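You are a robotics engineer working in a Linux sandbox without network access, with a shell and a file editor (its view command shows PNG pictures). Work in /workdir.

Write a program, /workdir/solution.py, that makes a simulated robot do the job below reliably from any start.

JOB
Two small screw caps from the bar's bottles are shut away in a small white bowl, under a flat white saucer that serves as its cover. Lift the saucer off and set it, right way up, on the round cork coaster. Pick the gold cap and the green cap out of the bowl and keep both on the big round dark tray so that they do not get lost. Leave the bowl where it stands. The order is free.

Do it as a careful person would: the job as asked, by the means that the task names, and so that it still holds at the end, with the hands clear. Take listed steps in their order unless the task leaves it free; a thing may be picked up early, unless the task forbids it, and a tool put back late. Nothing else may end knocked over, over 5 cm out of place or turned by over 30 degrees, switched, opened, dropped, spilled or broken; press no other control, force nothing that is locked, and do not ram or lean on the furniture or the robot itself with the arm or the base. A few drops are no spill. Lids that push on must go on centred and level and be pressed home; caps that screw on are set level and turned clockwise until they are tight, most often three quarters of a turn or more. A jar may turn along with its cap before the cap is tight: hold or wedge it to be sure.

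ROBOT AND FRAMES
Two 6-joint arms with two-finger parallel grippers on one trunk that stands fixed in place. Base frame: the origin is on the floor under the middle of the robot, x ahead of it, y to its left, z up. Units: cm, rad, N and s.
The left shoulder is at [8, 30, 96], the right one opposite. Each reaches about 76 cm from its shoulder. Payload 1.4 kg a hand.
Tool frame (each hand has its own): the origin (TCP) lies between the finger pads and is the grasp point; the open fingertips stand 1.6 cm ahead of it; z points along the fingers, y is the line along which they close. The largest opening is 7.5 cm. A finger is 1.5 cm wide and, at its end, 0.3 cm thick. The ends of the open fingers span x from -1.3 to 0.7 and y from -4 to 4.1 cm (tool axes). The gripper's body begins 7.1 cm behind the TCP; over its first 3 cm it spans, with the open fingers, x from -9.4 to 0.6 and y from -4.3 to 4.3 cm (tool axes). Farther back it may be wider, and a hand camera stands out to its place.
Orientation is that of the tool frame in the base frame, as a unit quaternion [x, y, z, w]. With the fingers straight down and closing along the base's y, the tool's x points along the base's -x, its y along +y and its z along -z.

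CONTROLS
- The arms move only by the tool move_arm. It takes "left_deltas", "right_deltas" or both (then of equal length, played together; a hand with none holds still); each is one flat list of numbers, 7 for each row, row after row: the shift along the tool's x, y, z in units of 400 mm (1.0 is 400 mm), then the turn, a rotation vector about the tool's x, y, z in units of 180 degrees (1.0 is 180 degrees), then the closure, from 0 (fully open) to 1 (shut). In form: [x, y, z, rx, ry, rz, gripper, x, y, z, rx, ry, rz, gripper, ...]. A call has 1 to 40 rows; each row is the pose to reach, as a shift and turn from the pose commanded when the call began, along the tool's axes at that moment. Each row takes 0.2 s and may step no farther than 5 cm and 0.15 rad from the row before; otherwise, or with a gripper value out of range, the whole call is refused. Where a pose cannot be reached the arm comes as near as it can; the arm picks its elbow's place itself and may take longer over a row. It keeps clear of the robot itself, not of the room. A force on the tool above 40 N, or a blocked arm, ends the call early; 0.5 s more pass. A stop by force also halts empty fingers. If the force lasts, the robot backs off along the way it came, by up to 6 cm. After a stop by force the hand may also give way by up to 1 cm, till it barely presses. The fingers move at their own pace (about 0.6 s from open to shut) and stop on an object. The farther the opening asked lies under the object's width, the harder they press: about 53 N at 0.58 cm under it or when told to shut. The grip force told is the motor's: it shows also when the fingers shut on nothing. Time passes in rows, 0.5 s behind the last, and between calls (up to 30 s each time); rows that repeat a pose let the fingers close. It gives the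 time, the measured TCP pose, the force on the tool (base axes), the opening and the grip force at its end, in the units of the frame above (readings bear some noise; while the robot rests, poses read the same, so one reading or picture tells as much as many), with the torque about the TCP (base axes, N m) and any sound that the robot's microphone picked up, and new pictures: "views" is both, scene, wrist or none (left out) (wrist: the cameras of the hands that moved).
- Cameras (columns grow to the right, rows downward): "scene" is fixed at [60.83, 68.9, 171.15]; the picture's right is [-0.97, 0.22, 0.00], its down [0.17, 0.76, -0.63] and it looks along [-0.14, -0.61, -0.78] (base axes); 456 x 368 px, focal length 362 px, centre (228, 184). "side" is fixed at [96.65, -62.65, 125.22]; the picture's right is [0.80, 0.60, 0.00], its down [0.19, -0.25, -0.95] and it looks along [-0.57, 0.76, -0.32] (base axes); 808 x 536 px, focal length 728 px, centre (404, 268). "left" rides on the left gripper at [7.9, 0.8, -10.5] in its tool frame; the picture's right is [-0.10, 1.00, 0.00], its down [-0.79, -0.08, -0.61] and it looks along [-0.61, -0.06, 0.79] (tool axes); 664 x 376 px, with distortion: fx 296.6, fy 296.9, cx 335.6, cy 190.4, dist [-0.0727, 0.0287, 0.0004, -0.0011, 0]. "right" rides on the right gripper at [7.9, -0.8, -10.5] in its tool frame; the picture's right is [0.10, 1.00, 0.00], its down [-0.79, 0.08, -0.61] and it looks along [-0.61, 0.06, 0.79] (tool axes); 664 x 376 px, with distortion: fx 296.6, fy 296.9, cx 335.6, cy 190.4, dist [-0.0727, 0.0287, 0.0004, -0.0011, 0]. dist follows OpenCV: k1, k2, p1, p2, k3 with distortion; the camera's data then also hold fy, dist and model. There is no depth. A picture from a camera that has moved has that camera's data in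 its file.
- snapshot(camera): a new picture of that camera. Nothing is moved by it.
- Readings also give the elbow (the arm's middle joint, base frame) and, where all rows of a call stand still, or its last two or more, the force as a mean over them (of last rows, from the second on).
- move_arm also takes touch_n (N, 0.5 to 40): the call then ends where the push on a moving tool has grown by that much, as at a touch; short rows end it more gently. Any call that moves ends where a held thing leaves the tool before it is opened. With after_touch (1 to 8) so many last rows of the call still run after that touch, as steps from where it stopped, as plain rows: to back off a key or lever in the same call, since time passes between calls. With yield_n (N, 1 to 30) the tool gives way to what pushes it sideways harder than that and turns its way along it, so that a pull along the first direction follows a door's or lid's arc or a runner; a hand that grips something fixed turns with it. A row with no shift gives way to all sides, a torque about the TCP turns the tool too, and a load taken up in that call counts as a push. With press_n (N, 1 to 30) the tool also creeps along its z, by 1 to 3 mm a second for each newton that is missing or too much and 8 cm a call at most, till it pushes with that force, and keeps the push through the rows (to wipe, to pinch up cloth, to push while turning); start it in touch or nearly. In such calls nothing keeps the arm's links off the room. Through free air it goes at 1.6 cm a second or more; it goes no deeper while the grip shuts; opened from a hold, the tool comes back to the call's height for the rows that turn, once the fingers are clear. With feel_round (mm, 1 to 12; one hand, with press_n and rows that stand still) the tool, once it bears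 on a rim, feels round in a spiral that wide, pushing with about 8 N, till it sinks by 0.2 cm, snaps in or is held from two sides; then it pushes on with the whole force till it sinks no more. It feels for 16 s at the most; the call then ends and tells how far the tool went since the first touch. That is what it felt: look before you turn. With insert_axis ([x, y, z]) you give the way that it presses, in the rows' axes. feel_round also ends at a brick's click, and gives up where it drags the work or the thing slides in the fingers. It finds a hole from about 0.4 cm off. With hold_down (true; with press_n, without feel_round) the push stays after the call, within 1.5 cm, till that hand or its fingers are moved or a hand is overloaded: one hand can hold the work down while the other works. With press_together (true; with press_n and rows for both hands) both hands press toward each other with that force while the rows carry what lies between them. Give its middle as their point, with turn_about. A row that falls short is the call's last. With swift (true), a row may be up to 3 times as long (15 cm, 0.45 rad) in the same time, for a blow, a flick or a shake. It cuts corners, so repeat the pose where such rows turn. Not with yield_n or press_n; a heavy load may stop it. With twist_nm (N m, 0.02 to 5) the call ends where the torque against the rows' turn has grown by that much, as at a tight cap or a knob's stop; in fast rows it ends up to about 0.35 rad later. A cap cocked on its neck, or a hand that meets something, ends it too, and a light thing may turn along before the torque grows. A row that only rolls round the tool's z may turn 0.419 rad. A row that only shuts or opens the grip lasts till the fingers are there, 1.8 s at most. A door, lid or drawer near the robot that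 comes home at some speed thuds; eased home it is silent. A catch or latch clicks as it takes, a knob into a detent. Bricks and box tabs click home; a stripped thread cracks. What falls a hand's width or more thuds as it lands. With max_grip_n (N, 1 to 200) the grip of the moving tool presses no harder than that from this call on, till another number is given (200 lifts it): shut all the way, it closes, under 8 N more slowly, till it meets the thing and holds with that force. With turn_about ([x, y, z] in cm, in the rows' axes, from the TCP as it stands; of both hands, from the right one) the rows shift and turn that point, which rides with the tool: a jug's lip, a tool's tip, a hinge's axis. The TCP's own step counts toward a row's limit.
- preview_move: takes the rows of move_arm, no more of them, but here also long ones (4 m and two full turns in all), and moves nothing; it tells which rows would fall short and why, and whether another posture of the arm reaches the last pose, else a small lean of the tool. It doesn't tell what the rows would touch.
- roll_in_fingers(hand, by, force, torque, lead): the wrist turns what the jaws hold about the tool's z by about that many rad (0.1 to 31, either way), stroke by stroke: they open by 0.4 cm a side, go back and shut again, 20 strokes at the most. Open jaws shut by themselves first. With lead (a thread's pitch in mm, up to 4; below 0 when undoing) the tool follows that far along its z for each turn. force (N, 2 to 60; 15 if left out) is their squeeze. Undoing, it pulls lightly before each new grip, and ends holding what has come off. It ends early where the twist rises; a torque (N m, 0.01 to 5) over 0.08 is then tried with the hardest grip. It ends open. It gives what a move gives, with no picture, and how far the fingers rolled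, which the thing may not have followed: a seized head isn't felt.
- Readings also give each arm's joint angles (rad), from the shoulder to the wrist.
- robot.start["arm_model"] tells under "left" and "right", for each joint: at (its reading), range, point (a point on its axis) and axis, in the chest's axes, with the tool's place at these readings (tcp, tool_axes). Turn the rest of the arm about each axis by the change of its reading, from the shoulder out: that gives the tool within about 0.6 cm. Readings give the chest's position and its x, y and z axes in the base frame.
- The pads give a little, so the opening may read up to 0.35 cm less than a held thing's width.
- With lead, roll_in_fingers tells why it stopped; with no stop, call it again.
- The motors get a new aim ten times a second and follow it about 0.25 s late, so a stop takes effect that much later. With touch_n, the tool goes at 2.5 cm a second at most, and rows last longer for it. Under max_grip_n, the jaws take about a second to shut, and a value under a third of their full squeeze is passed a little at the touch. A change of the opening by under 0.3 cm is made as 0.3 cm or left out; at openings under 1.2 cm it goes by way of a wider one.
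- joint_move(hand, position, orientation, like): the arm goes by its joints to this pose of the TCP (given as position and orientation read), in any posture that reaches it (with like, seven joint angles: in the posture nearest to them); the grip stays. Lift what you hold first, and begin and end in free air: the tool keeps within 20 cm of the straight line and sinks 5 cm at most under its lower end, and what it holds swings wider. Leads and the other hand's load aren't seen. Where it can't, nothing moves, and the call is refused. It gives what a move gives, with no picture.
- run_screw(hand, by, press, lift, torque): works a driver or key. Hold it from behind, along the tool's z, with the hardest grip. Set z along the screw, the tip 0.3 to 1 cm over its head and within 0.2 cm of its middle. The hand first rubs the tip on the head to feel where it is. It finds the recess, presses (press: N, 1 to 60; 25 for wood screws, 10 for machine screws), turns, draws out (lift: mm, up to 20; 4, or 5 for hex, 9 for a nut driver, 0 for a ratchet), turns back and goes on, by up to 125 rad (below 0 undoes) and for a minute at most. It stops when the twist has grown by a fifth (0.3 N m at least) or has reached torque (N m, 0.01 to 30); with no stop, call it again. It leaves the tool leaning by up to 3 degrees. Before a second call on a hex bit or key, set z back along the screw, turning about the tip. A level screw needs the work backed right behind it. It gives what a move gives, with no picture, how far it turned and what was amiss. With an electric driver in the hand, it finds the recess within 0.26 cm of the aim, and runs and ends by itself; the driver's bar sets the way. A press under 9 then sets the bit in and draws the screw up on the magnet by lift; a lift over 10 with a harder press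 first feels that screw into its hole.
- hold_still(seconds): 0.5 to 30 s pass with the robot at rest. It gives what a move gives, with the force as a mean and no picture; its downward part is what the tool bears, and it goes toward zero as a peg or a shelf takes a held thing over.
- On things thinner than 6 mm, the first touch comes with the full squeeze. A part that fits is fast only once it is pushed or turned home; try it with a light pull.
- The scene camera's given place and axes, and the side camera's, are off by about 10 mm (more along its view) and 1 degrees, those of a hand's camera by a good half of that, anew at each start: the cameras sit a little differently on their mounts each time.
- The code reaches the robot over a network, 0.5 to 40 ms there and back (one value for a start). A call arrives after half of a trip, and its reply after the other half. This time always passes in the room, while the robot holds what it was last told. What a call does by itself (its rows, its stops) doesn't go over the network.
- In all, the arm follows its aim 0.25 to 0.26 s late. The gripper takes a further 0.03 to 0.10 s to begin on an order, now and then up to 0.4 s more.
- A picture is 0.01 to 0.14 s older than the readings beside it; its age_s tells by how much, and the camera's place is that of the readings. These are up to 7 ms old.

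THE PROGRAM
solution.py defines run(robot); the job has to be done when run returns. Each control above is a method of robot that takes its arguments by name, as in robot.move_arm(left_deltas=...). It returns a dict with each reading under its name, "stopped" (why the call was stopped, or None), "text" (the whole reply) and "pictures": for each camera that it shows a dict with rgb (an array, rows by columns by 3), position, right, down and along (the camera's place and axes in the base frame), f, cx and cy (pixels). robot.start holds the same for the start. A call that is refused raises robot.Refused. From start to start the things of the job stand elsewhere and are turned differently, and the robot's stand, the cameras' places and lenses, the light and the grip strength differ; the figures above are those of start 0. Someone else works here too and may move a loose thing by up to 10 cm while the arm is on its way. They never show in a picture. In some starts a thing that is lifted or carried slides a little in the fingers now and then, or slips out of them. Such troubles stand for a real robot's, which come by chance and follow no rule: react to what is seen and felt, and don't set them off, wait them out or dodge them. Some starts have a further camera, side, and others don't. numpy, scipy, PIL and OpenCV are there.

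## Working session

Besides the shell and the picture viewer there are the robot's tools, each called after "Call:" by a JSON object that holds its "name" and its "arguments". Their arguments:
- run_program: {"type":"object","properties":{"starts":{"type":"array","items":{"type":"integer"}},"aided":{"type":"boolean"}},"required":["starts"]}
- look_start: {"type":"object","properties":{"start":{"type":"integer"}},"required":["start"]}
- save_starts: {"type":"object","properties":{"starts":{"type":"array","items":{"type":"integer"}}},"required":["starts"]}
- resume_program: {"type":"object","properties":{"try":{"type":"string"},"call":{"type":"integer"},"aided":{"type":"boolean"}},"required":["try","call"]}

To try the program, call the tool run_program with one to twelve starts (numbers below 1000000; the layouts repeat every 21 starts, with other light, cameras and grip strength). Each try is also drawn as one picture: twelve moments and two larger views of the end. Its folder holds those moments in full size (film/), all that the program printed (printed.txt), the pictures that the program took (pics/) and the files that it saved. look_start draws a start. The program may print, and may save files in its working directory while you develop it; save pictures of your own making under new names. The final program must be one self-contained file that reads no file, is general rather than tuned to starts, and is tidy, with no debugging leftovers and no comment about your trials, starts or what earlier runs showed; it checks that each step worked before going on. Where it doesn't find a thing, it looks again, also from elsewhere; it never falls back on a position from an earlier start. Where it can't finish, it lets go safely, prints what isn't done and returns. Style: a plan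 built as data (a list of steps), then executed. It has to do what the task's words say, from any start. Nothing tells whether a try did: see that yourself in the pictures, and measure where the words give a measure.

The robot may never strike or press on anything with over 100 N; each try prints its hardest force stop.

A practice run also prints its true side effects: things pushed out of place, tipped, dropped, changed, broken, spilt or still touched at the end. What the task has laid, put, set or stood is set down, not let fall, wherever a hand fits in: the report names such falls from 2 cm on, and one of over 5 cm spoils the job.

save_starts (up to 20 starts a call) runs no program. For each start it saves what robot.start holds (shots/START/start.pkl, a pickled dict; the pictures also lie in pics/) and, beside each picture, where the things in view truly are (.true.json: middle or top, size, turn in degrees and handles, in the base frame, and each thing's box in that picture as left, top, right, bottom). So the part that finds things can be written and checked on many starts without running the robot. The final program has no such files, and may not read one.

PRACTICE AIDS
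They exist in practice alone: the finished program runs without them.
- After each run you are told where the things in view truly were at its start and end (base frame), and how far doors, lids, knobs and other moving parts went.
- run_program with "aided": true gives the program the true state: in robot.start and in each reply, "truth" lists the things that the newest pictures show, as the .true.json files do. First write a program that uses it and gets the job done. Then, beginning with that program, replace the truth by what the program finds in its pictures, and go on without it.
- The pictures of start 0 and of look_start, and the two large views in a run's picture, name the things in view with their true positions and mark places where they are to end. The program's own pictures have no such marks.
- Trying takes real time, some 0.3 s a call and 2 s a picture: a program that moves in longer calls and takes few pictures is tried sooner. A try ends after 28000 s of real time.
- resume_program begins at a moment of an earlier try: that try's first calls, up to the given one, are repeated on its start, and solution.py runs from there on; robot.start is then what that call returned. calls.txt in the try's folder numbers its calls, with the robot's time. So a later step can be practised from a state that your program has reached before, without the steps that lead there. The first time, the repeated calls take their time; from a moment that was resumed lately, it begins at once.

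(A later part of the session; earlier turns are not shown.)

```bash
cd /workdir; cat dev/e2.py; echo ------; cat dev/an1.py; echo -----; cat dev/mm.py
```

```text
import pickle
np.set_printoptions(precision=2,suppress=True,linewidth=200)
class Lost(Exception): pass
class X:
    def __init__(s,robot):
        s.robot=robot; s.r=dict(robot.start); s.log=[('start',None,None,robot.start)]
        s.grip={h:0.0 for h in('left','right')}
        s.truth={}; s.caps=[]; s.note(robot.start); s.holding=False
        s.cmd={h:s.pose(h) for h in s.grip}
        s.arms={h:Reach(robot.start['arm_model'][h],np.array(robot.start['chest position'])) for h in s.grip}
    def note(s,r):
        s.r.update(r)
        t=r.get('truth') or []
        caps=[]
        for th in t:
            n=th['name']
            if n=='lid': caps.append(th); continue
            if n in s.truth and np.linalg.norm(np.subtract(th['centre'],s.truth[n]['centre']))>.6 and not(s.holding and 'dish' in n): print('MOVED',n,s.truth[n]['centre'],th['centre'],th.get('tilt'),s.r['time_s'])
            s.truth[n]=th
        if len(caps)==2: s.caps=caps
    def at(s,n): t=s.truth[n]; return np.r_[t['centre'][:2],t['foot_top_z'][0]]
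    def pose(s,h): return np.array(s.r[h+'_position']),Rotation.from_quat(s.r[h+'_orientation']).as_matrix()
    def go(s,h,p=None,R=None,g=None,step=3.0,turn=0.13,hold=0,tag='',**kw):
        p0,R0=s.pose(h); pc,Rc=s.cmd[h]
        p=p0 if p is None else np.array(p,float); R=R0 if R is None else R
        d=R0.T@(p-p0); w=vecr(R0.T@R)
        n=int(max(1,np.ceil(np.linalg.norm(d)/step),np.ceil(np.linalg.norm(w)/turn)))
        if g is not None: s.grip[h]=g
        rows=[np.r_[d*k/n/40,w*k/n/np.pi,s.grip[h]] for k in list(range(1,n+1))+[n]*hold]
        r=s.robot.move_arm(**{h+'_deltas':[float(v) for v in np.concatenate(rows)]},**kw)
        s.cmd[h]=(pc+Rc@d,Rc@rotv(w))
        s.note(r); s.log.append((tag,h,s.cmd[h],r))
        p1,R1=s.pose(h)
        print(tag,h,'want',p,'err',p1-p,'rot',np.degrees(vecr(R1@R.T)),'c-m',s.cmd[h][0]-p1,'F',r[h+'_force'],'open',r[h+'_opening'],r[h+'_grasp_force'],r['stopped'],'t',r['time_s'])
        for l in r['text'].split('\n'):
            if ':' not in l or 'reach' in l or 'sound' in l or 'heard' in l: print('   TEXT',l)
        if s.holding and (r['stopped'] or r[h+'_opening']<.15):
            print('LOST',r['text'])
            for i in range(3):
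                s.snap('scene','lost'); s.snap(h,'lost'); print(s.caps,s.truth['lemon slice dish']); s.note(s.robot.hold_still(seconds=1))
            raise Lost()
        return r
    def to(s,h,p,R,tol=.2,tag='',view=True,**kw):
        s.go(h,p,R,tag=tag,**kw)
        for i in range(4):
            if np.linalg.norm(s.pose(h)[0]-p)<tol: break
            s.go(h,p,R,tag=tag+'+')
        if view: s.snap(h,tag)
    def snap(s,c,tag=''):
        r=s.robot.snapshot(camera=c); s.note(r); s.log.append((tag,c,None,{**s.r,**r})); return r
def run(robot):
    x=X(robot)
    try: go(x)
    except Lost: pass
    finally: pickle.dump(x.log,open('log.pkl','wb'))
def azi(a,c): return np.arctan2(*(c-a.base)[1::-1])
def park(x,h,view=False):
    a=x.arms[h]; yaw=np.radians(35 if h=='left' else -35)
    x.go(h,a.base+heading(yaw)*30+UP*106,frame(yaw,.35),g=0,tag='park')
def go(x):
    for h in('left','right'):
        p,R=x.pose(h)
        if p[2]<100: x.go(h,[p[0],p[1],101],tag='up')
        park(x,h)
    x.snap('scene','parked')
    h='right'; a=x.arms[h]; D='lemon slice dish'; K='spare coaster'
    yaw=azi(a,(x.at(D)+x.at(K))/2)
    x.to(h,a.base+heading(yaw)*36+UP*110,frame(yaw,.4),tol=9,tag='survey')
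    def rim(c,yaw=None):
        yaw=azi(a,c) if yaw is None else yaw
        R=frame(yaw,np.radians(34),-np.pi/2); return c+UP*1.75-heading(yaw)*6.55-R[:,2]*.2,R
    P,R=rim(x.at(D)); x.to(h,P-R[:,2]*12,R,tol=9,tag='s12'); x.snap('scene','s12')
    P,R=rim(x.at(D)); x.to(h,P-R[:,2]*4,R,g=.65,tag='s4')
    P,R=rim(x.at(D)); x.to(h,P,R,step=1,tag='s0')
    x.go(h,g=1,hold=2,tag='shut',views='wrist'); x.holding=True
    x.to(h,P+UP*1.6,R,tol=.4,step=1,tag='lift')
    k=x.at(K)+UP*.6; c=x.at(D); mid=k+unit((c-k)*[1,1,0])*10; mid[2]=c[2]
    P,R=rim(mid); x.to(h,P,R,tol=9,step=2,tag='mid'); x.snap('scene','mid')
    P,R=rim(x.at(K)+UP*.6); x.to(h,P+UP*2.5,R,tol=.4,step=2,tag='over')
    P,R=rim(x.at(K)+UP*.6); x.to(h,P,R,tol=.5,step=.7,tag='down')
    x.go(h,P-UP*.5,R,tag='press',views='wrist')
    x.holding=False; x.go(h,g=.78,hold=2,tag='open',views='wrist')
    x.to(h,P-R[:,2]*12,R,tol=9,step=1.5,tag='back'); x.snap('scene','back')
    B=x.at('berry bowl'); yaw=azi(a,B)
    x.to(h,B-heading(yaw)*14+UP*14,frame(yaw,np.radians(30)),g=0,tol=9,tag='bowl')
    last=h; placed=[]
    for n in range(2):
        B=x.at('berry bowl'); Y=x.at('round tray')
        caps=[np.r_[t['centre'][:2],t['foot_top_z'][0]] for t in x.caps]; print(x.caps)
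        todo=sorted([c for c in caps if np.linalg.norm((c-Y)[:2])>16],key=lambda c:c[0])
        c=todo[0]; w=[('bowl',B),('tray',Y),('saucer',x.at(D))]+[('cap',o) for o in caps if o is not c]
        sc,h,yaw,tilt,info,pl=plan_cap(x.arms,c,w,Y); print(h,np.degrees([yaw,tilt]),info,pl)
        if h!=last: park(x,last)
        last=h
        P,R=cap_pose(c,np.array(yaw),np.array(tilt)); u=heading(yaw)
        x.to(h,P+UP*9-u*7,R,g=0,tol=9,tag='c9')
        x.to(h,P+UP*6-u*3,R,g=.36,tol=.4,tag='c6')
        x.to(h,P+UP*3-u*1.2,R,tag='c3')
        x.to(h,P,R,step=.8,tag='c0')
        x.go(h,g=1,hold=5,max_grip_n=15,tag='shut',views='wrist'); x.holding=True
        x.to(h,P+UP*3.8-u*1,R,tol=.5,step=1,tag='clift')
        x.snap('scene','clift')
        P,R=cap_pose(pl[1],np.array(pl[2]),np.array(tilt)); u=heading(pl[2])
        x.to(h,P+UP*4-u*1,R,tol=.5,step=2,tag='cover'); x.snap('scene','cover')
        x.to(h,P,R,tol=.4,step=.8,tag='cdown')
        x.holding=False; x.go(h,g=.3,hold=2,tag='open')
        x.to(h,P+UP*9-u*7,R,tol=9,step=1.5,tag='cback'); x.snap('scene','cback')
    park(x,h); x.snap('scene','end'); print(x.caps)
------
import sys,pickle
src=open('fing.py').read()
exec(src[:src.index('groups=[]')]); 
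NOM={'left':(np.array([7.93,.78,-10.56]),np.array([[-0.0979, -0.787, -0.6092], [0.9952, -0.0775, -0.0598], [-0.0001, -0.6121, 0.7908]])),'right':(np.array([7.94,-.76,-10.47]),np.array([[0.0977, -0.7871, -0.609], [0.9952, 0.0771, 0.0599], [-0.0001, -0.612, 0.7909]]))}
exec(src[src.index('def setcam'):src.index("if __name__")])
V=pickle.load(open('fing.pkl','rb'))[0]
import plan0
def tool(r,h): return np.array(r[h+'_position']),Rot.from_quat(r[h+'_orientation']).as_matrix()
for run in sys.argv[1:]:
    log=pickle.load(open(f'../runs/{run}/log.pkl','rb')); print('=====',run)
    for h in('left','right'):
        L=[(t,r) for t,_,_,r in log if h in r.get('pictures',{})]
        if len(L)<3: continue
        cs=[toolcam(r,h) for t,r in L if r[h+'_opening']>7][:4]
        x,sc=coarse(cs,h,V); x,E,res=refine(cs,h,V,x); print(h,'mount',x*[1,1,1,57,57,57],np.mean(abs(res)<.7))
        for t,r in L:
            if t=='start': continue
            p,R=tool(r,h); cam=Cam(r['pictures'][h]); c0=toolcam(r,h)
            R=cam.R@NOM[h][1].T; p=cam.p-R@NOM[h][0]
            cam.p=p+R@(NOM[h][0]+x[:3]); cam.R=R@rotv(x[3:])@NOM[h][1]
            T={th['name']:th for th in r['truth']}
            if t[0]=='c' or t=='bowl':
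                if 'berry bowl' not in T or t in('cover','cdown','cback','c0'): continue
                th=T['berry bowl']; c=np.array(th['centre'])+[0,0,1.45]; rad=5.5
            else:
                if 'lemon slice dish' not in T or r[h+'_opening']>2.9 and r[h+'_opening']<3.1: continue
                th=T['lemon slice dish']; c=np.array(th['centre'])+[0,0,.85]; rad=6.72
            try: f,e,q,u=fit(cam,c,rad)
            except Exception as ex: print(t,'fail'); continue
            n=unit([f[3],f[4],1]); Rc=rotv(np.cross(n,UP))
            print(f'{t:7s}',th['tilt'],'c err',f[:3]-c,'n',np.degrees(f[3:5]),'q %.2f'%q,'TCP read-true',p-(c+Rc@(p-f[:3])) if th['tilt']==0 else '', 'in tool',R.T@(f[:3]-p),R.T@n)
-----
import sys,cv2,numpy as np,glob,os
# mm.py out ncol scale files...
out,n,sc=sys.argv[1],int(sys.argv[2]),float(sys.argv[3])
ims=[]
for f in sys.argv[4:]:
    im=cv2.imread(f); im=cv2.resize(im,None,fx=sc,fy=sc,interpolation=cv2.INTER_AREA if sc<1 else cv2.INTER_CUBIC)
    cv2.putText(im,os.path.basename(f)[:-4],(5,16),0,0.5,(0,255,0),1); ims.append(im)
H=max(i.shape[0] for i in ims);W=max(i.shape[1] for i in ims)
ims=[cv2.copyMakeBorder(i,0,H-i.shape[0],0,W-i.shape[1],0) for i in ims]
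while len(ims)%n: ims.append(ims[0]*0)
cv2.imwrite(out,np.vstack([np.hstack(ims[i:i+n]) for i in range(0,len(ims),n)]))
```

```bash
cd /workdir; ls runs runs/*; cat shots/7/pics/*scene*.true.json 2>/dev/null | head -c 3000; ls shots/7 shots/7/pics; python3 dev/mm.py /tmp/a.png 4 1.0 $(for s in 0 1 2 4 6 7 8 9 10 11 12 13; do ls shots/$s/pics/*scene.png; done)
```

```text
runs:
003_start2
004_start0
004_start14
004_start6
004_start9
005_start0
005_start14
005_start6
005_start9

runs/003_start2:
calls.txt
film
film.png
log.pkl
pics
printed.txt
solution.py

runs/004_start0:
film
film.png
pics
printed.txt
solution.py

runs/004_start14:
calls.txt
film
film.png
log.pkl
pics
printed.txt
solution.py

runs/004_start6:
calls.txt
film
film.png
log.pkl
pics
printed.txt
solution.py

runs/004_start9:
calls.txt
film
film.png
log.pkl
pics
printed.txt
solution.py

runs/005_start0:
calls.txt
film
film.png
log.pkl
pics
printed.txt
solution.py

runs/005_start14:
calls.txt
film
film.png
log.pkl
pics
printed.txt
solution.py

runs/005_start6:
calls.txt
film
film.png
log.pkl
pics
printed.txt
solution.py

runs/005_start9:
calls.txt
film
film.png
log.pkl
pics
printed.txt
solution.py
{"time_s": 0.0, "things": [{"name": "lemon slice dish", "centre": [63.0, -6.0, 93.8], "size": [13.6, 13.3, 1.8], "yaw": 90.0, "tilt": 0, "foot_top_z": [92.9, 94.7], "box": [170, 255, 251, 329]}, {"name": "spare coaster", "centre": [49.4, -28.8, 90.3], "size": [10.0, 10.0, 0.6], "yaw": 59.0, "tilt": 0, "foot_top_z": [90.0, 90.6], "box": [49, 240, 104, 285]}, {"name": "round tray", "centre": [55.1, 25.9, 91.2], "size": [35.0, 35.0, 2.4], "yaw": -178.0, "tilt": 0, "foot_top_z": [90.0, 92.4], "box": [275, 157, 456, 312]}, {"name": "berry bowl", "centre": [63.0, -6.0, 91.4], "size": [11.2, 10.9, 2.9], "yaw": 90.0, "tilt":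 0, "foot_top_z": [90.0, 92.9]}, {"name": "bar spoon", "centre": [76.6, -39.5, 91.4], "size": [29.0, 2.4, 0.7], "yaw": 91.0, "tilt": 0, "foot_top_z": [91.0, 91.7], "handles": [[76.7, -43.8, 91.3]]}, {"name": "spirit measure", "centre": [79.5, -22.5, 95.4], "size": [4.4, 4.2, 8.8], "yaw": 90.0, "tilt": 0, "foot_top_z": [91.0, 99.8]}, {"name": "top bar drawer unit drawer", "centre": [69.5, -59.5, 77.7], "handles": [[45.0, -59.5, 79.5]], "moves": "slides", "axis": [-1.0, 0.0, 0.0], "now": 0.0, "shut_open": [0.0, 47.5]}, {"name": "right glass cupboard door", "centre": [49.7, 44.6, 51.0], "handles": [[45.0, 55.9, 74.5]], "moves": "turns", "axis": [0.0, 0.0, 1.0], "pivot": [48.8, 29.7, 50.8], "now": 0.0, "shut_open": [0.0, 108.0]}]}shots/7:
pics
start.pkl

shots/7/pics:
000_left.json
000_left.png
000_left.true.json
000_right.json
000_right.png
000_right.true.json
000_scene.json
000_scene.png
000_scene.true.json
000_side.json
000_side.png
000_side.true.json
```

View /tmp/a.png

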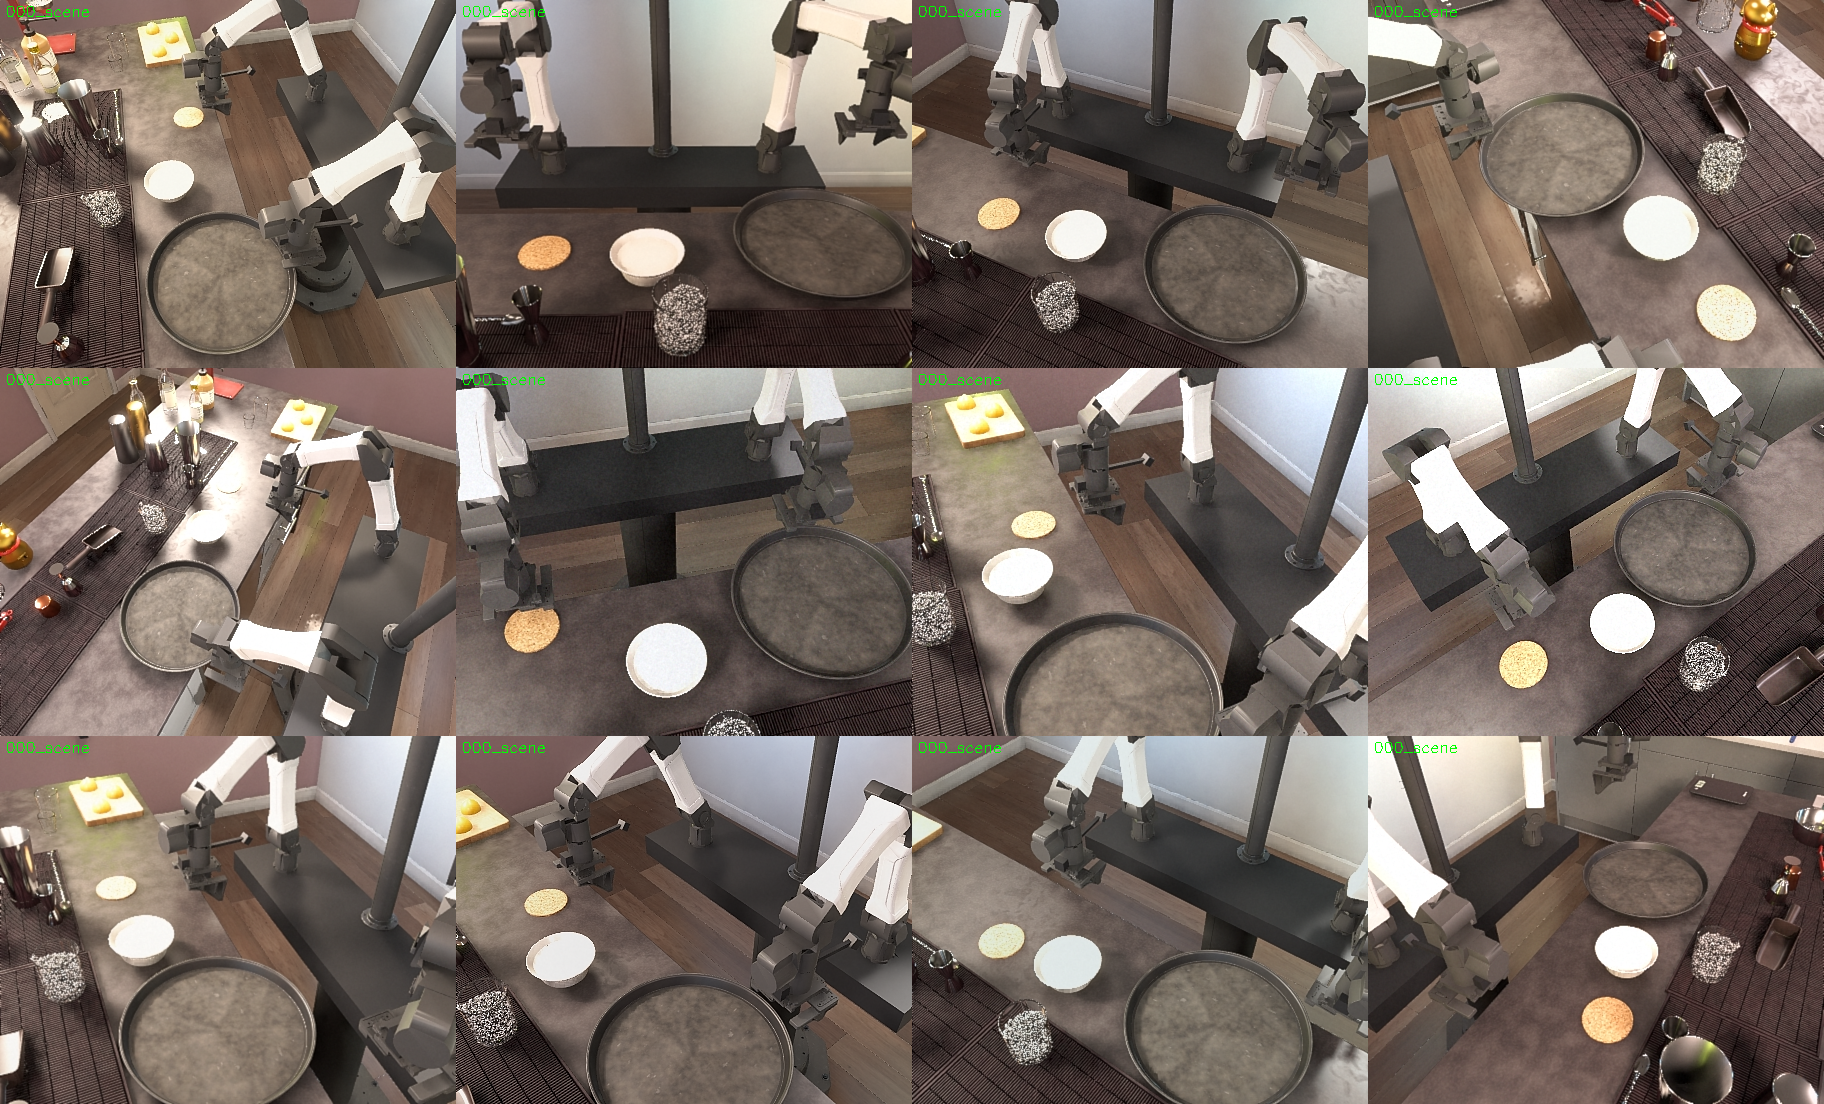

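```bash
cd /workdir/dev; cat > wm.py <<'EOF'
import sys,pickle,cv2,numpy as np
run=sys.argv[1]; sc=float(sys.argv[2]); n=int(sys.argv[3]); tags=sys.argv[4:]
log=pickle.load(open(f'../runs/{run}/log.pkl','rb'))
ims=[]
for e in log:
    t,r=e[0],e[-1]
    for h in('left','right'):
        if h in (r.get('pictures') or {}) and t!='start' and (not tags or t in tags):
            im=cv2.resize(r['pictures'][h]['rgb'][:,:,::-1],None,fx=sc,fy=sc,interpolation=cv2.INTER_AREA).copy(); cv2.putText(im,t+' '+h,(5,16),0,.5,(0,255,0),1); ims.append(im)
while len(ims)%n: ims.append(ims[0]*0)
cv2.imwrite('/tmp/a.png',np.vstack([np.hstack(ims[i:i+n]) for i in range(0,len(ims),n)]))
print(len(ims))
EOF
python3 wm.py 004_start6 0.7 4
```

```text
32
```

View /tmp/a.png

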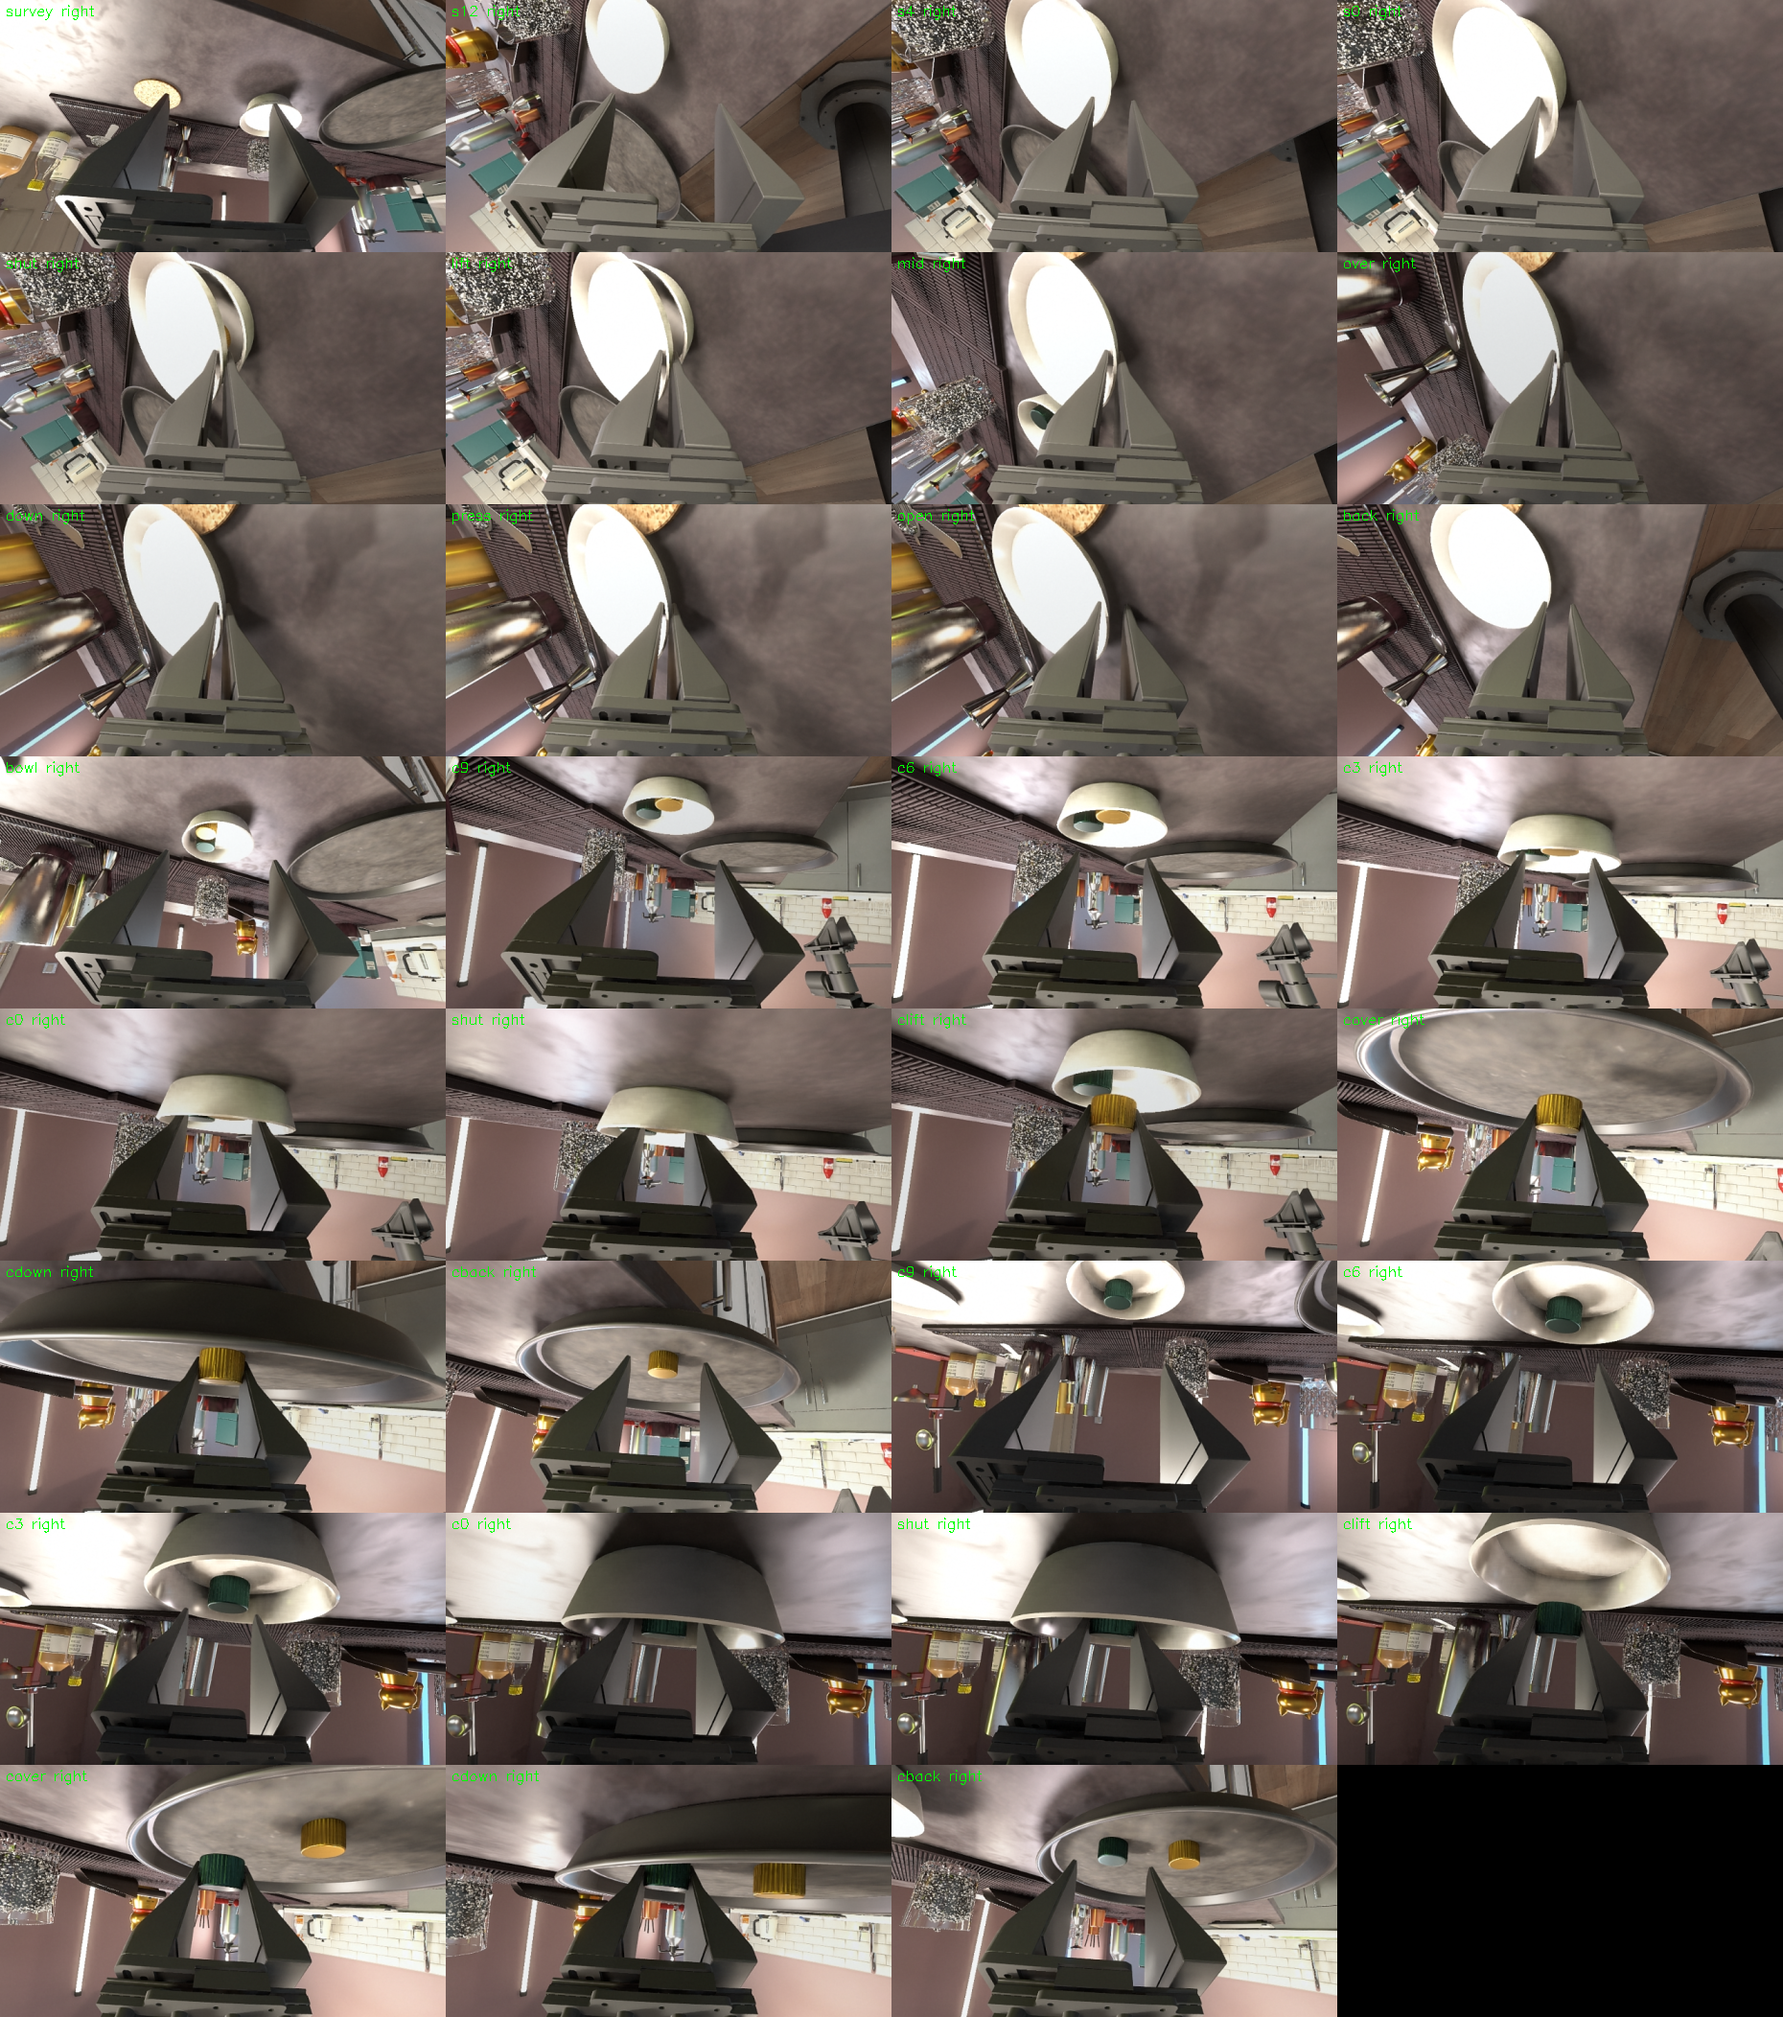

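```bash
cd /workdir/dev; cat > an3.py <<'EOF'
import pickle,numpy as np
np.set_printoptions(precision=1,suppress=True,linewidth=220)
for s in (0,9):
    L=pickle.load(open(f'../runs/005_start{s}/log.pkl','rb'))
    for log in L[:1]:
        print('start',s)
        qp=None
        for tag,lead,dq,off,qm,err in log:
            mv=(qm-qp) if qp is not None else dq; qp=qm
            print(f'{tag:6s}',' '.join('%5.0f/%5.0f/%4.0f |'%(1000*a,1000*m,1000*o) for a,m,o in zip(dq,mv,off)),(err*10).round(0))
for s in (0,6,9,14):
    L=pickle.load(open(f'../runs/005_start{s}/log.pkl','rb'))
    for log in L:
        dq=np.array([l[2] for l in log]); off=np.array([l[3] for l in log])*1000
        print(s,' '.join('%5.1f±%3.1f %5.1f±%3.1f |'%(off[dq[:,j]>.02,j].mean(),off[dq[:,j]>.02,j].std(),off[dq[:,j]<-.02,j].mean(),off[dq[:,j]<-.02,j].std()) for j in range(6)))
EOF
python3 an3.py 2>/dev/null
```

```text
start 0
up         0/    0/   3 |   -19/  -19/  14 |  -472/ -472/ -28 |   491/  491/  20 |     0/    0/  -2 |     0/    0/   1 | [-0. -1. -2.]
far      346/  346/   3 |  -198/ -199/ -11 |    26/   38/   2 |  -344/ -348/  -7 |  -102/ -102/  -4 |   169/  170/   2 | [-1. -0. -3.]
near     -17/  -15/  -5 |    80/   83/   9 |   134/  144/   4 |  -222/ -227/  -6 |     8/    1/  11 |   -16/  -13/  -8 | [-1. -0. -4.]
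at        -9/   -7/  -5 |    48/   52/   8 |    24/   33/   5 |   -81/  -84/  -8 |    10/    4/  10 |    -9/   -8/  -6 | [-1. -0. -4.]
fix       -2/   -2/  -3 |    -4/   -2/ -12 |    -9/  -17/  -6 |     3/    5/   3 |     6/    8/   1 |    -2/   -3/  -3 | [1. 1. 2.]
side      13/   11/   5 |    -1/  -10/  -2 |     6/   31/ -11 |    -0/   -7/   9 |    -9/   -6/  -7 |    12/   16/  -0 | [-4. -2. -3.]
fwd      -10/  -13/  -0 |    26/   23/  14 |   -47/  -45/ -16 |    12/   13/  10 |     3/    4/   2 |   -15/  -11/  -8 | [-0. -1.  0.]
dn         3/    2/   3 |   -15/  -11/ -16 |    35/   43/   5 |   -19/  -27/  -3 |    -1/    0/  -0 |    -4/   -6/  -2 | [ 0. -0. -4.]
up         1/    2/   2 |    -2/   -3/ -11 |   -34/  -35/ -14 |    32/   32/  12 |    -1/   -0/  -2 |     2/    1/   0 | [0. 0. 1.]
lift      -0/   -1/   3 |   -31/  -30/ -13 |   -43/  -47/ -10 |    77/   79/   9 |    -1/    1/  -5 |     1/   -0/   3 | [0. 0. 1.]
swing   -334/ -334/  -4 |   -86/  -83/ -14 |   135/  139/  10 |   -49/  -54/  -4 |   165/  162/   7 |  -289/ -289/  -5 | [ 1. -0. -2.]
down      -1/   -1/  -2 |    -8/   -6/ -14 |   121/  124/  11 |  -115/ -116/ -11 |     3/    2/   5 |    -1/   -1/  -4 | [-0. -0. -2.]
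far      369/  368/   5 |   203/  201/  14 |  -535/ -534/ -15 |   122/  124/  10 |  -217/ -213/  -7 |   296/  291/   9 | [-0. -1.  0.]
near     -18/  -19/  -1 |   173/  175/  10 |   -55/  -69/  -1 |  -120/ -117/ -14 |    10/   12/   2 |   -10/   -7/  -7 | [2. 0. 4.]
at        -6/   -4/  -5 |    87/   87/  13 |   -45/  -48/ -11 |   -34/  -41/  -4 |     3/    2/   5 |    -8/   -8/  -4 | [1. 1. 2.]
fix       -2/   -2/  -3 |     1/    3/  10 |     3/   15/  -7 |     7/   10/   7 |     1/    1/   4 |    -0/    1/  -5 | [-3. -1. -6.]
side      10/   11/   2 |    -1/    2/   5 |   -15/  -16/ -13 |    -2/   -3/   2 |    -7/   -7/  -3 |     6/    9/   2 | [ 0.  0. -1.]
fwd      -11/   -9/  -5 |    20/   14/  17 |   -38/  -32/ -19 |    16/   15/  12 |     7/    7/   4 |   -10/   -6/  -8 | [-1.  1.  1.]
dn        -2/   -1/  -3 |   -21/  -16/ -17 |    52/   64/   3 |   -30/  -32/  -9 |    -0/   -1/   4 |    -4/    2/ -10 | [-1. -0. -7.]
up        -0/   -2/  -2 |     0/   -1/  -8 |   -45/  -46/ -13 |    30/   33/   9 |     1/    3/   2 |    -6/   -8/  -1 | [-0. -1.  1.]
lift       2/    2/  -1 |   -32/  -30/ -14 |   -33/  -33/ -14 |    64/   63/  12 |    -2/   -2/  -1 |     3/    2/   4 | [ 0.  1. -1.]
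swing   -350/ -352/  -1 |  -117/ -117/  11 |   208/  202/  -8 |   -92/  -87/   6 |   233/  232/   5 |  -260/ -260/  -4 | [ 0. -1.  2.]
down       2/    1/   1 |   -12/   -9/ -15 |   144/  156/   3 |  -131/ -140/  -2 |     1/    2/   3 |    -0/   -3/  -1 | [-0. -1. -5.]
far      490/  488/   5 |  -170/ -172/ -10 |  -104/ -107/ -10 |   423/  425/   9 |  -292/ -287/  -8 | -1174/-1176/  -2 | [ 0. -0.  2.]
near     -25/  -26/  -2 |   123/  121/  14 |    60/   78/  -3 |  -184/ -191/  -3 |    10/    9/   5 |   -21/  -23/  -3 | [-1. -1. -4.]
at       -10/  -10/  -2 |    69/   67/  14 |   -21/  -24/ -11 |   -56/  -62/  -6 |     7/    7/   4 |    -7/  -10/  -1 | [2. 0. 3.]
fix        1/   -0/  -1 |     2/    5/   9 |     3/    4/   6 |     5/   20/  -3 |    -0/    3/   1 |     3/    1/   3 | [-3. -1. -4.]
side      12/   11/   3 |     1/    3/   9 |    -7/  -16/  -5 |   -11/  -14/  -8 |    -9/   -8/  -5 |    11/   13/   2 | [2. 1. 2.]
fwd      -12/   -9/  -5 |    12/    6/  18 |   -15/   -9/ -20 |    10/    9/  13 |     6/    4/   6 |   -12/  -15/  -1 | [-1.  0.  1.]
dn        -1/   -2/  -2 |   -13/   -8/ -16 |    36/   43/   7 |   -21/  -23/  -9 |     2/    6/  -0 |     3/    6/   1 | [-1.  0. -5.]
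up         1/   -0/  -1 |    -3/   -3/ -12 |   -32/  -38/  -8 |    27/   35/   3 |    -4/   -1/  -7 |    -2/   -4/   1 | [-0. -0.  1.]
lift       4/    2/   5 |   -38/  -33/ -17 |   -22/  -29/  -7 |    58/   64/   6 |    -5/    1/ -10 |     4/    2/   6 | [ 1.  0. -1.]
swing   -355/ -353/  -4 |  -168/ -169/ -11 |   270/  282/   2 |  -122/ -130/  -3 |   192/  189/   7 |  -295/ -291/  -8 | [-1.  0. -3.]
down      -1/   -0/  -4 |     6/    5/  12 |   100/  110/   4 |  -109/ -118/  -2 |     3/    0/   7 |    -4/   -0/  -7 | [-1. -0. -2.]
park    -684/ -685/  -2 |  -394/ -389/   7 |   -24/  -27/ -11 |   660/  662/   8 |   -41/  -41/   4 |  1632/ 1631/   5 | [ 0. -1. -0.]
start 9
up         0/    0/   2 |   -67/  -67/   7 |  -432/ -432/  -6 |   499/  499/   3 |     0/    0/  -1 |     0/    0/   2 | [ 0. -0.  1.]
far      151/  146/   8 |   177/  185/   5 |  -435/ -449/  -0 |  -253/ -253/ -11 |  -100/  -95/  -9 |   -24/  -23/  -5 | [ 3. -0.  2.]
near     -12/  -13/  -2 |    72/   72/  12 |   160/  168/   6 |  -226/ -228/  -9 |     4/    6/   0 |   -15/  -15/  -5 | [-1. -0. -2.]
at        -5/   -6/  -2 |    51/   55/   8 |    27/   30/  10 |   -84/  -85/ -10 |     0/   -0/   4 |    -6/   -2/  -9 | [-0. -0. -3.]
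fix        1/   -0/  -1 |    -4/   -4/  -9 |    -4/   -1/ -14 |     1/   -7/   1 |     0/    2/   2 |    -5/   -4/  -4 | [1. 0. 0.]
side      13/   11/   5 |     1/    1/  -2 |    -3/  -10/  -8 |     9/   20/   0 |    -8/   -6/  -6 |    11/   14/   0 | [-1. -1.  1.]
fwd      -10/  -10/  -3 |    17/   19/  10 |   -16/  -24/  -6 |    -5/  -15/  -1 |     4/    4/   4 |   -14/  -14/  -4 | [4. 1. 2.]
dn        -0/   -1/  -2 |   -20/  -16/ -16 |    44/   56/   1 |    -9/  -21/   1 |     0/    1/   3 |     0/   -2/  -2 | [ 0. -0. -5.]
up         1/    1/  -1 |    -2/   -1/ -13 |   -38/  -46/  -7 |    36/   41/   7 |    -1/   -0/   1 |     2/    2/  -1 | [1. 0. 2.]
lift       1/   -1/   2 |   -33/  -32/ -13 |   -36/  -36/ -14 |    71/   72/  11 |    -1/    1/  -2 |     0/   -0/   0 | [ 0. -0. -1.]
swing   -333/ -332/  -4 |   -87/  -91/  -6 |   132/  154/  -8 |   -47/  -60/   5 |   165/  161/   7 |  -290/ -292/  -3 | [-2. -0. -4.]
down      -1/   -1/  -3 |    -0/   -5/  -1 |   103/  118/  -0 |  -107/ -115/  -4 |     3/   -0/   7 |     1/    2/  -1 | [-2. -0. -2.]
far      369/  366/   5 |   210/  214/   8 |  -547/ -561/   1 |   129/  143/  -3 |  -214/ -206/ -12 |   296/  297/   3 | [-0.  0.  1.]
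near     -17/  -18/  -3 |   167/  173/   6 |   -40/  -56/   2 |  -133/ -130/ -14 |     5/    3/   5 |   -16/  -11/  -9 | [2. 1. 3.]
at        -7/   -5/  -5 |    83/   79/  17 |   -43/  -41/ -16 |   -34/  -45/   1 |     6/    7/   3 |   -10/   -7/  -7 | [1. 2. 3.]
fix       -2/   -1/  -4 |     5/    6/  10 |    -2/  -11/  -5 |    12/   19/   3 |    -1/    0/   1 |    -3/   -2/  -6 | [-0.  1.  2.]
side       9/    6/   6 |    -1/    1/   7 |     7/   17/   4 |    -6/  -13/  -4 |    -8/   -4/  -8 |     6/    3/   7 | [ 0. -1. -4.]
fwd       -8/   -7/  -4 |    21/   17/  16 |   -48/  -52/ -10 |    22/   25/   8 |     3/    4/   1 |    -5/   -4/  -5 | [-0.  1.  3.]
dn        -1/   -1/  -3 |   -23/  -22/ -13 |    61/   75/   0 |   -34/  -42/  -3 |    -1/   -2/   1 |    -1/    2/  -6 | [-1. -0. -5.]
up         0/    1/  -4 |     4/    3/  13 |   -47/  -50/ -11 |    36/   34/  12 |     1/   -1/   4 |    -2/   -1/  -6 | [1. 0. 2.]
lift      -0/   -0/  -3 |   -31/  -28/ -15 |   -31/  -32/ -13 |    68/   65/  14 |     2/    1/   5 |    -1/    1/  -6 | [ 1.  0. -1.]
swing   -350/ -352/  -1 |  -118/ -118/  11 |   209/  217/ -21 |   -90/  -96/  17 |   234/  238/   1 |  -263/ -264/  -3 | [-0. -1. -2.]
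down       2/    0/   1 |   -11/   -9/ -15 |   131/  142/   3 |  -120/ -124/  -8 |    -3/    1/  -7 |     1/    0/  -2 | [-1. -0. -5.]
far      490/  488/   6 |  -169/ -171/ -10 |  -103/ -110/  -7 |   417/  420/   8 |  -294/ -290/  -9 | -1177/-1177/  -4 | [ 0. -0.  3.]
near     -25/  -25/  -3 |   123/  123/  12 |    64/   75/   3 |  -185/ -191/  -5 |    10/   16/  -2 |   -23/  -22/  -5 | [-1.  0. -4.]
at       -10/   -9/  -4 |    67/   68/  11 |   -15/  -25/  -4 |   -58/  -62/  -7 |    -1/    0/   2 |   -10/   -3/ -10 | [2. 2. 3.]
fix       -1/   -1/  -3 |    -1/    1/   1 |    10/   21/   2 |     4/   12/   2 |    -1/    0/  -0 |    -6/   -0/ -10 | [-4. -1. -7.]
side      11/    8/   6 |     1/    5/   4 |   -17/  -24/  -7 |    -4/  -13/  -2 |    -7/   -6/  -5 |     3/   -0/   5 | [ 3. -0.  1.]
fwd       -9/   -6/  -6 |    11/    9/  14 |   -17/  -17/ -14 |    16/   15/  12 |     5/    4/   5 |    -7/   -3/  -8 | [-1.  1.  1.]
dn        -2/   -2/  -3 |   -17/  -13/ -16 |    42/   49/   7 |   -22/  -29/  -4 |     1/    0/   5 |    -3/   -1/  -6 | [ 0. -0. -4.]
up         0/   -1/  -2 |    -3/   -0/ -15 |   -32/  -37/  -9 |    32/   36/   6 |     1/    1/   3 |    -2/   -5/  -1 | [ 0. -0. -0.]
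lift       4/    5/   2 |   -41/  -39/ -14 |   -23/  -27/ -10 |    62/   66/   7 |    -2/    1/  -4 |     5/    2/   7 | [-0.  1. -0.]
swing   -357/ -358/  -2 |  -166/ -164/ -14 |   267/  277/   4 |  -121/ -130/  -2 |   195/  196/   3 |  -294/ -291/  -7 | [-0. -0. -4.]
down       1/    0/  -1 |     3/    3/   7 |   102/  108/   8 |  -108/ -114/  -5 |    -1/    1/  -0 |    -3/   -5/  -2 | [-0.  0. -2.]
park    -682/ -682/  -3 |  -395/ -387/   5 |   -20/  -21/ -13 |   656/  656/  11 |   -46/  -44/   2 |  1638/ 1629/  13 | [ 1. -1. -2.]
0   4.2±1.1  -2.7±1.1 |  12.2±2.4  -8.8±9.3 |   3.5±4.9 -12.5±5.8 |   9.7±4.4  -5.3±4.6 |   6.5±1.0  -3.9±4.9 |   5.5±2.8  -4.2±2.0 |
0   6.4±1.4  -1.8±1.1 |   8.6±4.8  -9.8±13.2 |   7.7±8.7  -5.5±9.0 |   3.4±6.2  -9.0±7.0 |  -0.2±6.6 -10.1±0.5 |   7.0±2.8  -3.3±1.5 |
6   2.5±0.7  -5.0±1.2 |   7.9±3.0 -13.8±9.6 |   9.9±4.5  -6.3±8.0 |   4.2±6.5 -11.8±4.1 |   5.6±2.3  -3.4±6.2 |   3.8±0.1  -4.5±1.4 |
6   5.2±1.2  -2.6±1.5 |  13.5±3.1  -4.9±11.1 |   0.0±5.1 -10.8±7.8 |   6.0±4.7  -3.8±5.6 |   1.8±3.2  -6.9±0.4 |   5.5±2.9  -2.3±3.7 |
9   6.4±1.2  -2.5±0.9 |  10.5±3.8  -6.4±9.5 |   1.2±8.1  -7.7±5.5 |   7.6±4.3  -4.0±7.2 |   3.6±2.7  -7.1±5.3 |   7.9±5.0  -4.4±1.3 |
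9   4.7±0.9  -2.1±1.2 |  13.1±5.3 -10.4±11.9 |   4.1±9.0  -6.3±8.9 |   3.8±3.8  -4.3±7.3 |   0.2±4.3  -6.2±0.8 |   7.6±2.2  -6.3±1.8 |
14   3.9±2.1  -4.6±0.7 |  12.3±4.7  -9.8±10.1 |   5.4±7.0  -8.2±6.4 |   3.5±4.3  -7.9±5.5 |   4.7±1.9  -3.1±7.1 |   5.6±2.2  -7.1±4.2 |
14   3.5±1.3  -3.8±1.2 |   8.4±4.2 -10.6±7.9 |   5.6±6.2  -4.9±5.6 |   4.0±4.9  -7.6±5.8 |   2.8±5.7  -3.7±3.9 |   3.6±2.3  -5.5±2.6 |
```

```bash
cd /workdir/dev; python3 an1.py 004_start6 004_start9 004_start14 2>/dev/null | grep -E "=====|mount|^(survey|s12|s4|s0|back|bowl|c9|c6|c3) " | sed 's/in tool.*//' ; df -h /workdir | tail -1; python3 - <<'EOF'
import pickle,numpy as np,sys
sys.path.insert(0,'.')
from scipy.spatial.transform import Rotation as Rot
np.set_printoptions(precision=2,suppress=True,linewidth=200)
V,X=pickle.load(open('fing.pkl','rb'))
for (s,h),x in X.items():
    d=pickle.load(open(f'../shots/{s}/start.pkl','rb')); R=Rot.from_quat(d[h+'_orientation']).as_matrix(); g=R.T@(np.array(d['pictures'][h]['position'])-d[h+'_position'])
    nom=np.array([7.93,.78,-10.56]) if h=='left' else np.array([7.94,-.76,-10.47])
    if np.linalg.norm(g-nom)>.25: print(s,h,'given-nom',g-nom,'fit-nom',x[:3])
print(d.keys()); print(d['pictures']['left'].keys()); print(d['arm_model']['left']['range'])
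EOF
```

```text
===== 004_start6
right mount [-0.32  0.41 -0.39  0.48 -0.44 -0.12] 0.8594771241830066
survey  0 c err [ 1.16 -0.91  0.87] n [-2.41  0.02] q 0.97 TCP read-true [ 0.51 -0.9  -0.07] 
s12     0 c err [0.26 0.14 1.19] n [-2.25 -1.16] q 0.92 TCP read-true [-0.12 -0.05  0.59] 
s4      0 c err [ 0.1  -0.05  0.97] n [-2.32 -1.22] q 0.93 TCP read-true [-0.01 -0.1   0.58] 
s0      0 c err [0.02 0.05 0.85] n [-2.48 -1.69] q 0.85 TCP read-true [0.05 0.07 0.51] 
back    4 c err [ 0.05 -0.43  0.84] n [-2.06  4.78] q 0.92 TCP read-true  
bowl    0 c err [ 0.48 -0.21  1.13] n [-2.66 -0.36] q 0.91 TCP read-true [-0.04 -0.28  0.48] 
c9      0 c err [ 0.44 -0.26  0.55] n [-1.76 -0.32] q 0.96 TCP read-true [ 0.19 -0.31  0.34] 
c6      0 c err [0.24 0.11 0.55] n [-1.83 -0.47] q 0.96 TCP read-true [0.08 0.07 0.4 ] 
c3      0 c err [0.11 0.28 0.6 ] n [-1.9  -0.52] q 0.81 TCP read-true [0.06 0.26 0.49] 
c9      0 c err [0.16 0.25 1.14] n [-3.06 -0.72] q 0.99 TCP read-true [-0.31  0.14  0.89] 
c6      0 c err [0.13 0.27 0.94] n [-3.22 -0.5 ] q 0.99 TCP read-true [-0.13  0.23  0.9 ] 
c3      0 c err [-0.05  0.47  0.83] n [-3.27 -0.42] q 0.88 TCP read-true [-0.14  0.46  0.87] 
===== 004_start9
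right mount [-0.19  0.2   0.11  0.18 -0.32 -0.58] 0.7702265372168284
survey  0 c err [ 0.61 -0.39  0.76] n [-4.28  2.94] q 0.97 TCP read-true [-0.49  0.36  0.53] 
s12     0 c err [1.03 2.41 0.21] n [-0.15 -2.39] q 0.65 TCP read-true [ 1.    2.   -0.13] 
s4      0 c err [ 0.39  2.15 -0.18] n [ -7.6 -12.2] q 0.44 TCP read-true [-0.2   1.2  -2.29] 
s0      0 c err [-0.52  0.84  0.96] n [ 6.61 -5.12] q 0.50 TCP read-true [-0.58  0.88  1.32] 
back    104 c err [ 627.22 -796.52 5817.52] n [18.1  25.37] q 0.63 TCP read-true  
bowl    0 c err [0.39 0.3  1.94] n [-4.81  1.29] q 0.92 TCP read-true [-0.46  0.53  0.97] 
c9      0 c err [0.34 0.84 1.65] n [-5.06  1.64] q 0.98 TCP read-true [-0.34  1.06  0.86] 
c6      0 c err [0.21 0.7  1.32] n [-4.84  1.77] q 0.90 TCP read-true [-0.18  0.84  0.86] 
c3      0 c err [0.12 0.85 1.1 ] n [-5.04  1.29] q 0.88 TCP read-true [-0.04  0.89  0.8 ] 
c9      0 c err [0.25 0.52 1.72] n [-4.74  1.68] q 1.00 TCP read-true [-0.37  0.73  1.26] 
c6      0 c err [0.07 0.57 1.25] n [-4.68  1.92] q 0.99 TCP read-true [-0.3   0.72  1.17] 
c3      0 c err [-0.15  0.67  1.05] n [-4.74  2.1 ] q 0.97 TCP read-true [-0.27  0.73  1.12] 
===== 004_start14
right mount [-0.96  0.19  1.36  0.01 -0.44 -0.09] 0.7907949790794979
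survey  0 c err [-0.15  0.44  0.25] n [ 0.69 -2.77] q 0.93 TCP read-true [ 0.04 -0.3  -0.24] 
s12     0 c err [-0.41  0.35 -0.32] n [ 1.51 -2.78] q 0.93 TCP read-true [-0.15 -0.14 -0.29] 
s4      0 c err [-0.15  0.03 -0.41] n [ 1.32 -2.82] q 0.91 TCP read-true [-0.06 -0.16 -0.4 ] 
s0      0 c err [ 0.09 -0.2  -0.5 ] n [ 1.1  -3.33] q 0.85 TCP read-true [ 0.11 -0.24 -0.53] 
/dev/vda        252G  1.8G   80G   3% /
11 right given-nom [-0.42 -0.04  0.47] fit-nom [ 0.94 -0.55 -0.89]
dict_keys(['stopped', 'text', 'time_s', 'left_position', 'left_orientation', 'left_force', 'left_moment', 'left_opening', 'left_grasp_force', 'left_joint angles', 'left_elbow', 'right_position', 'right_orientation', 'right_force', 'right_moment', 'right_opening', 'right_grasp_force', 'right_joint angles', 'right_elbow', 'chest position', 'chest axes', 'pictures', 'arm_model'])
dict_keys(['position', 'right', 'down', 'along', 'f', 'cx', 'cy', 'fy', 'dist', 'model', 'age_s', 'rgb'])
[[-2.58309, 3.01942], [-1.53589, 2.05949], [0.0, 0.0], [0.03491, 3.05433], [-1.53589, 1.53589], [0.03491, 3.10669], [-2.05949, 2.05949]]
```

```bash
cd /workdir/dev; python3 - <<'EOF'
import pickle,numpy as np,cv2,json
ims=[]
for run in('004_start6','004_start9','004_start14'):
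    log=pickle.load(open(f'../runs/{run}/log.pkl','rb'))
    for t,h,_,r in log:
        if t=='survey' and 'right' in r.get('pictures',{}):
            im=r['pictures']['right']['rgb'][::-1,::-1,::-1]
            ims.append(cv2.resize(im[130:330,40:640],None,fx=3,fy=3,interpolation=cv2.INTER_CUBIC))
cv2.imwrite('/tmp/a.png',np.vstack(ims))
EOF
```

```text
(no output)
```

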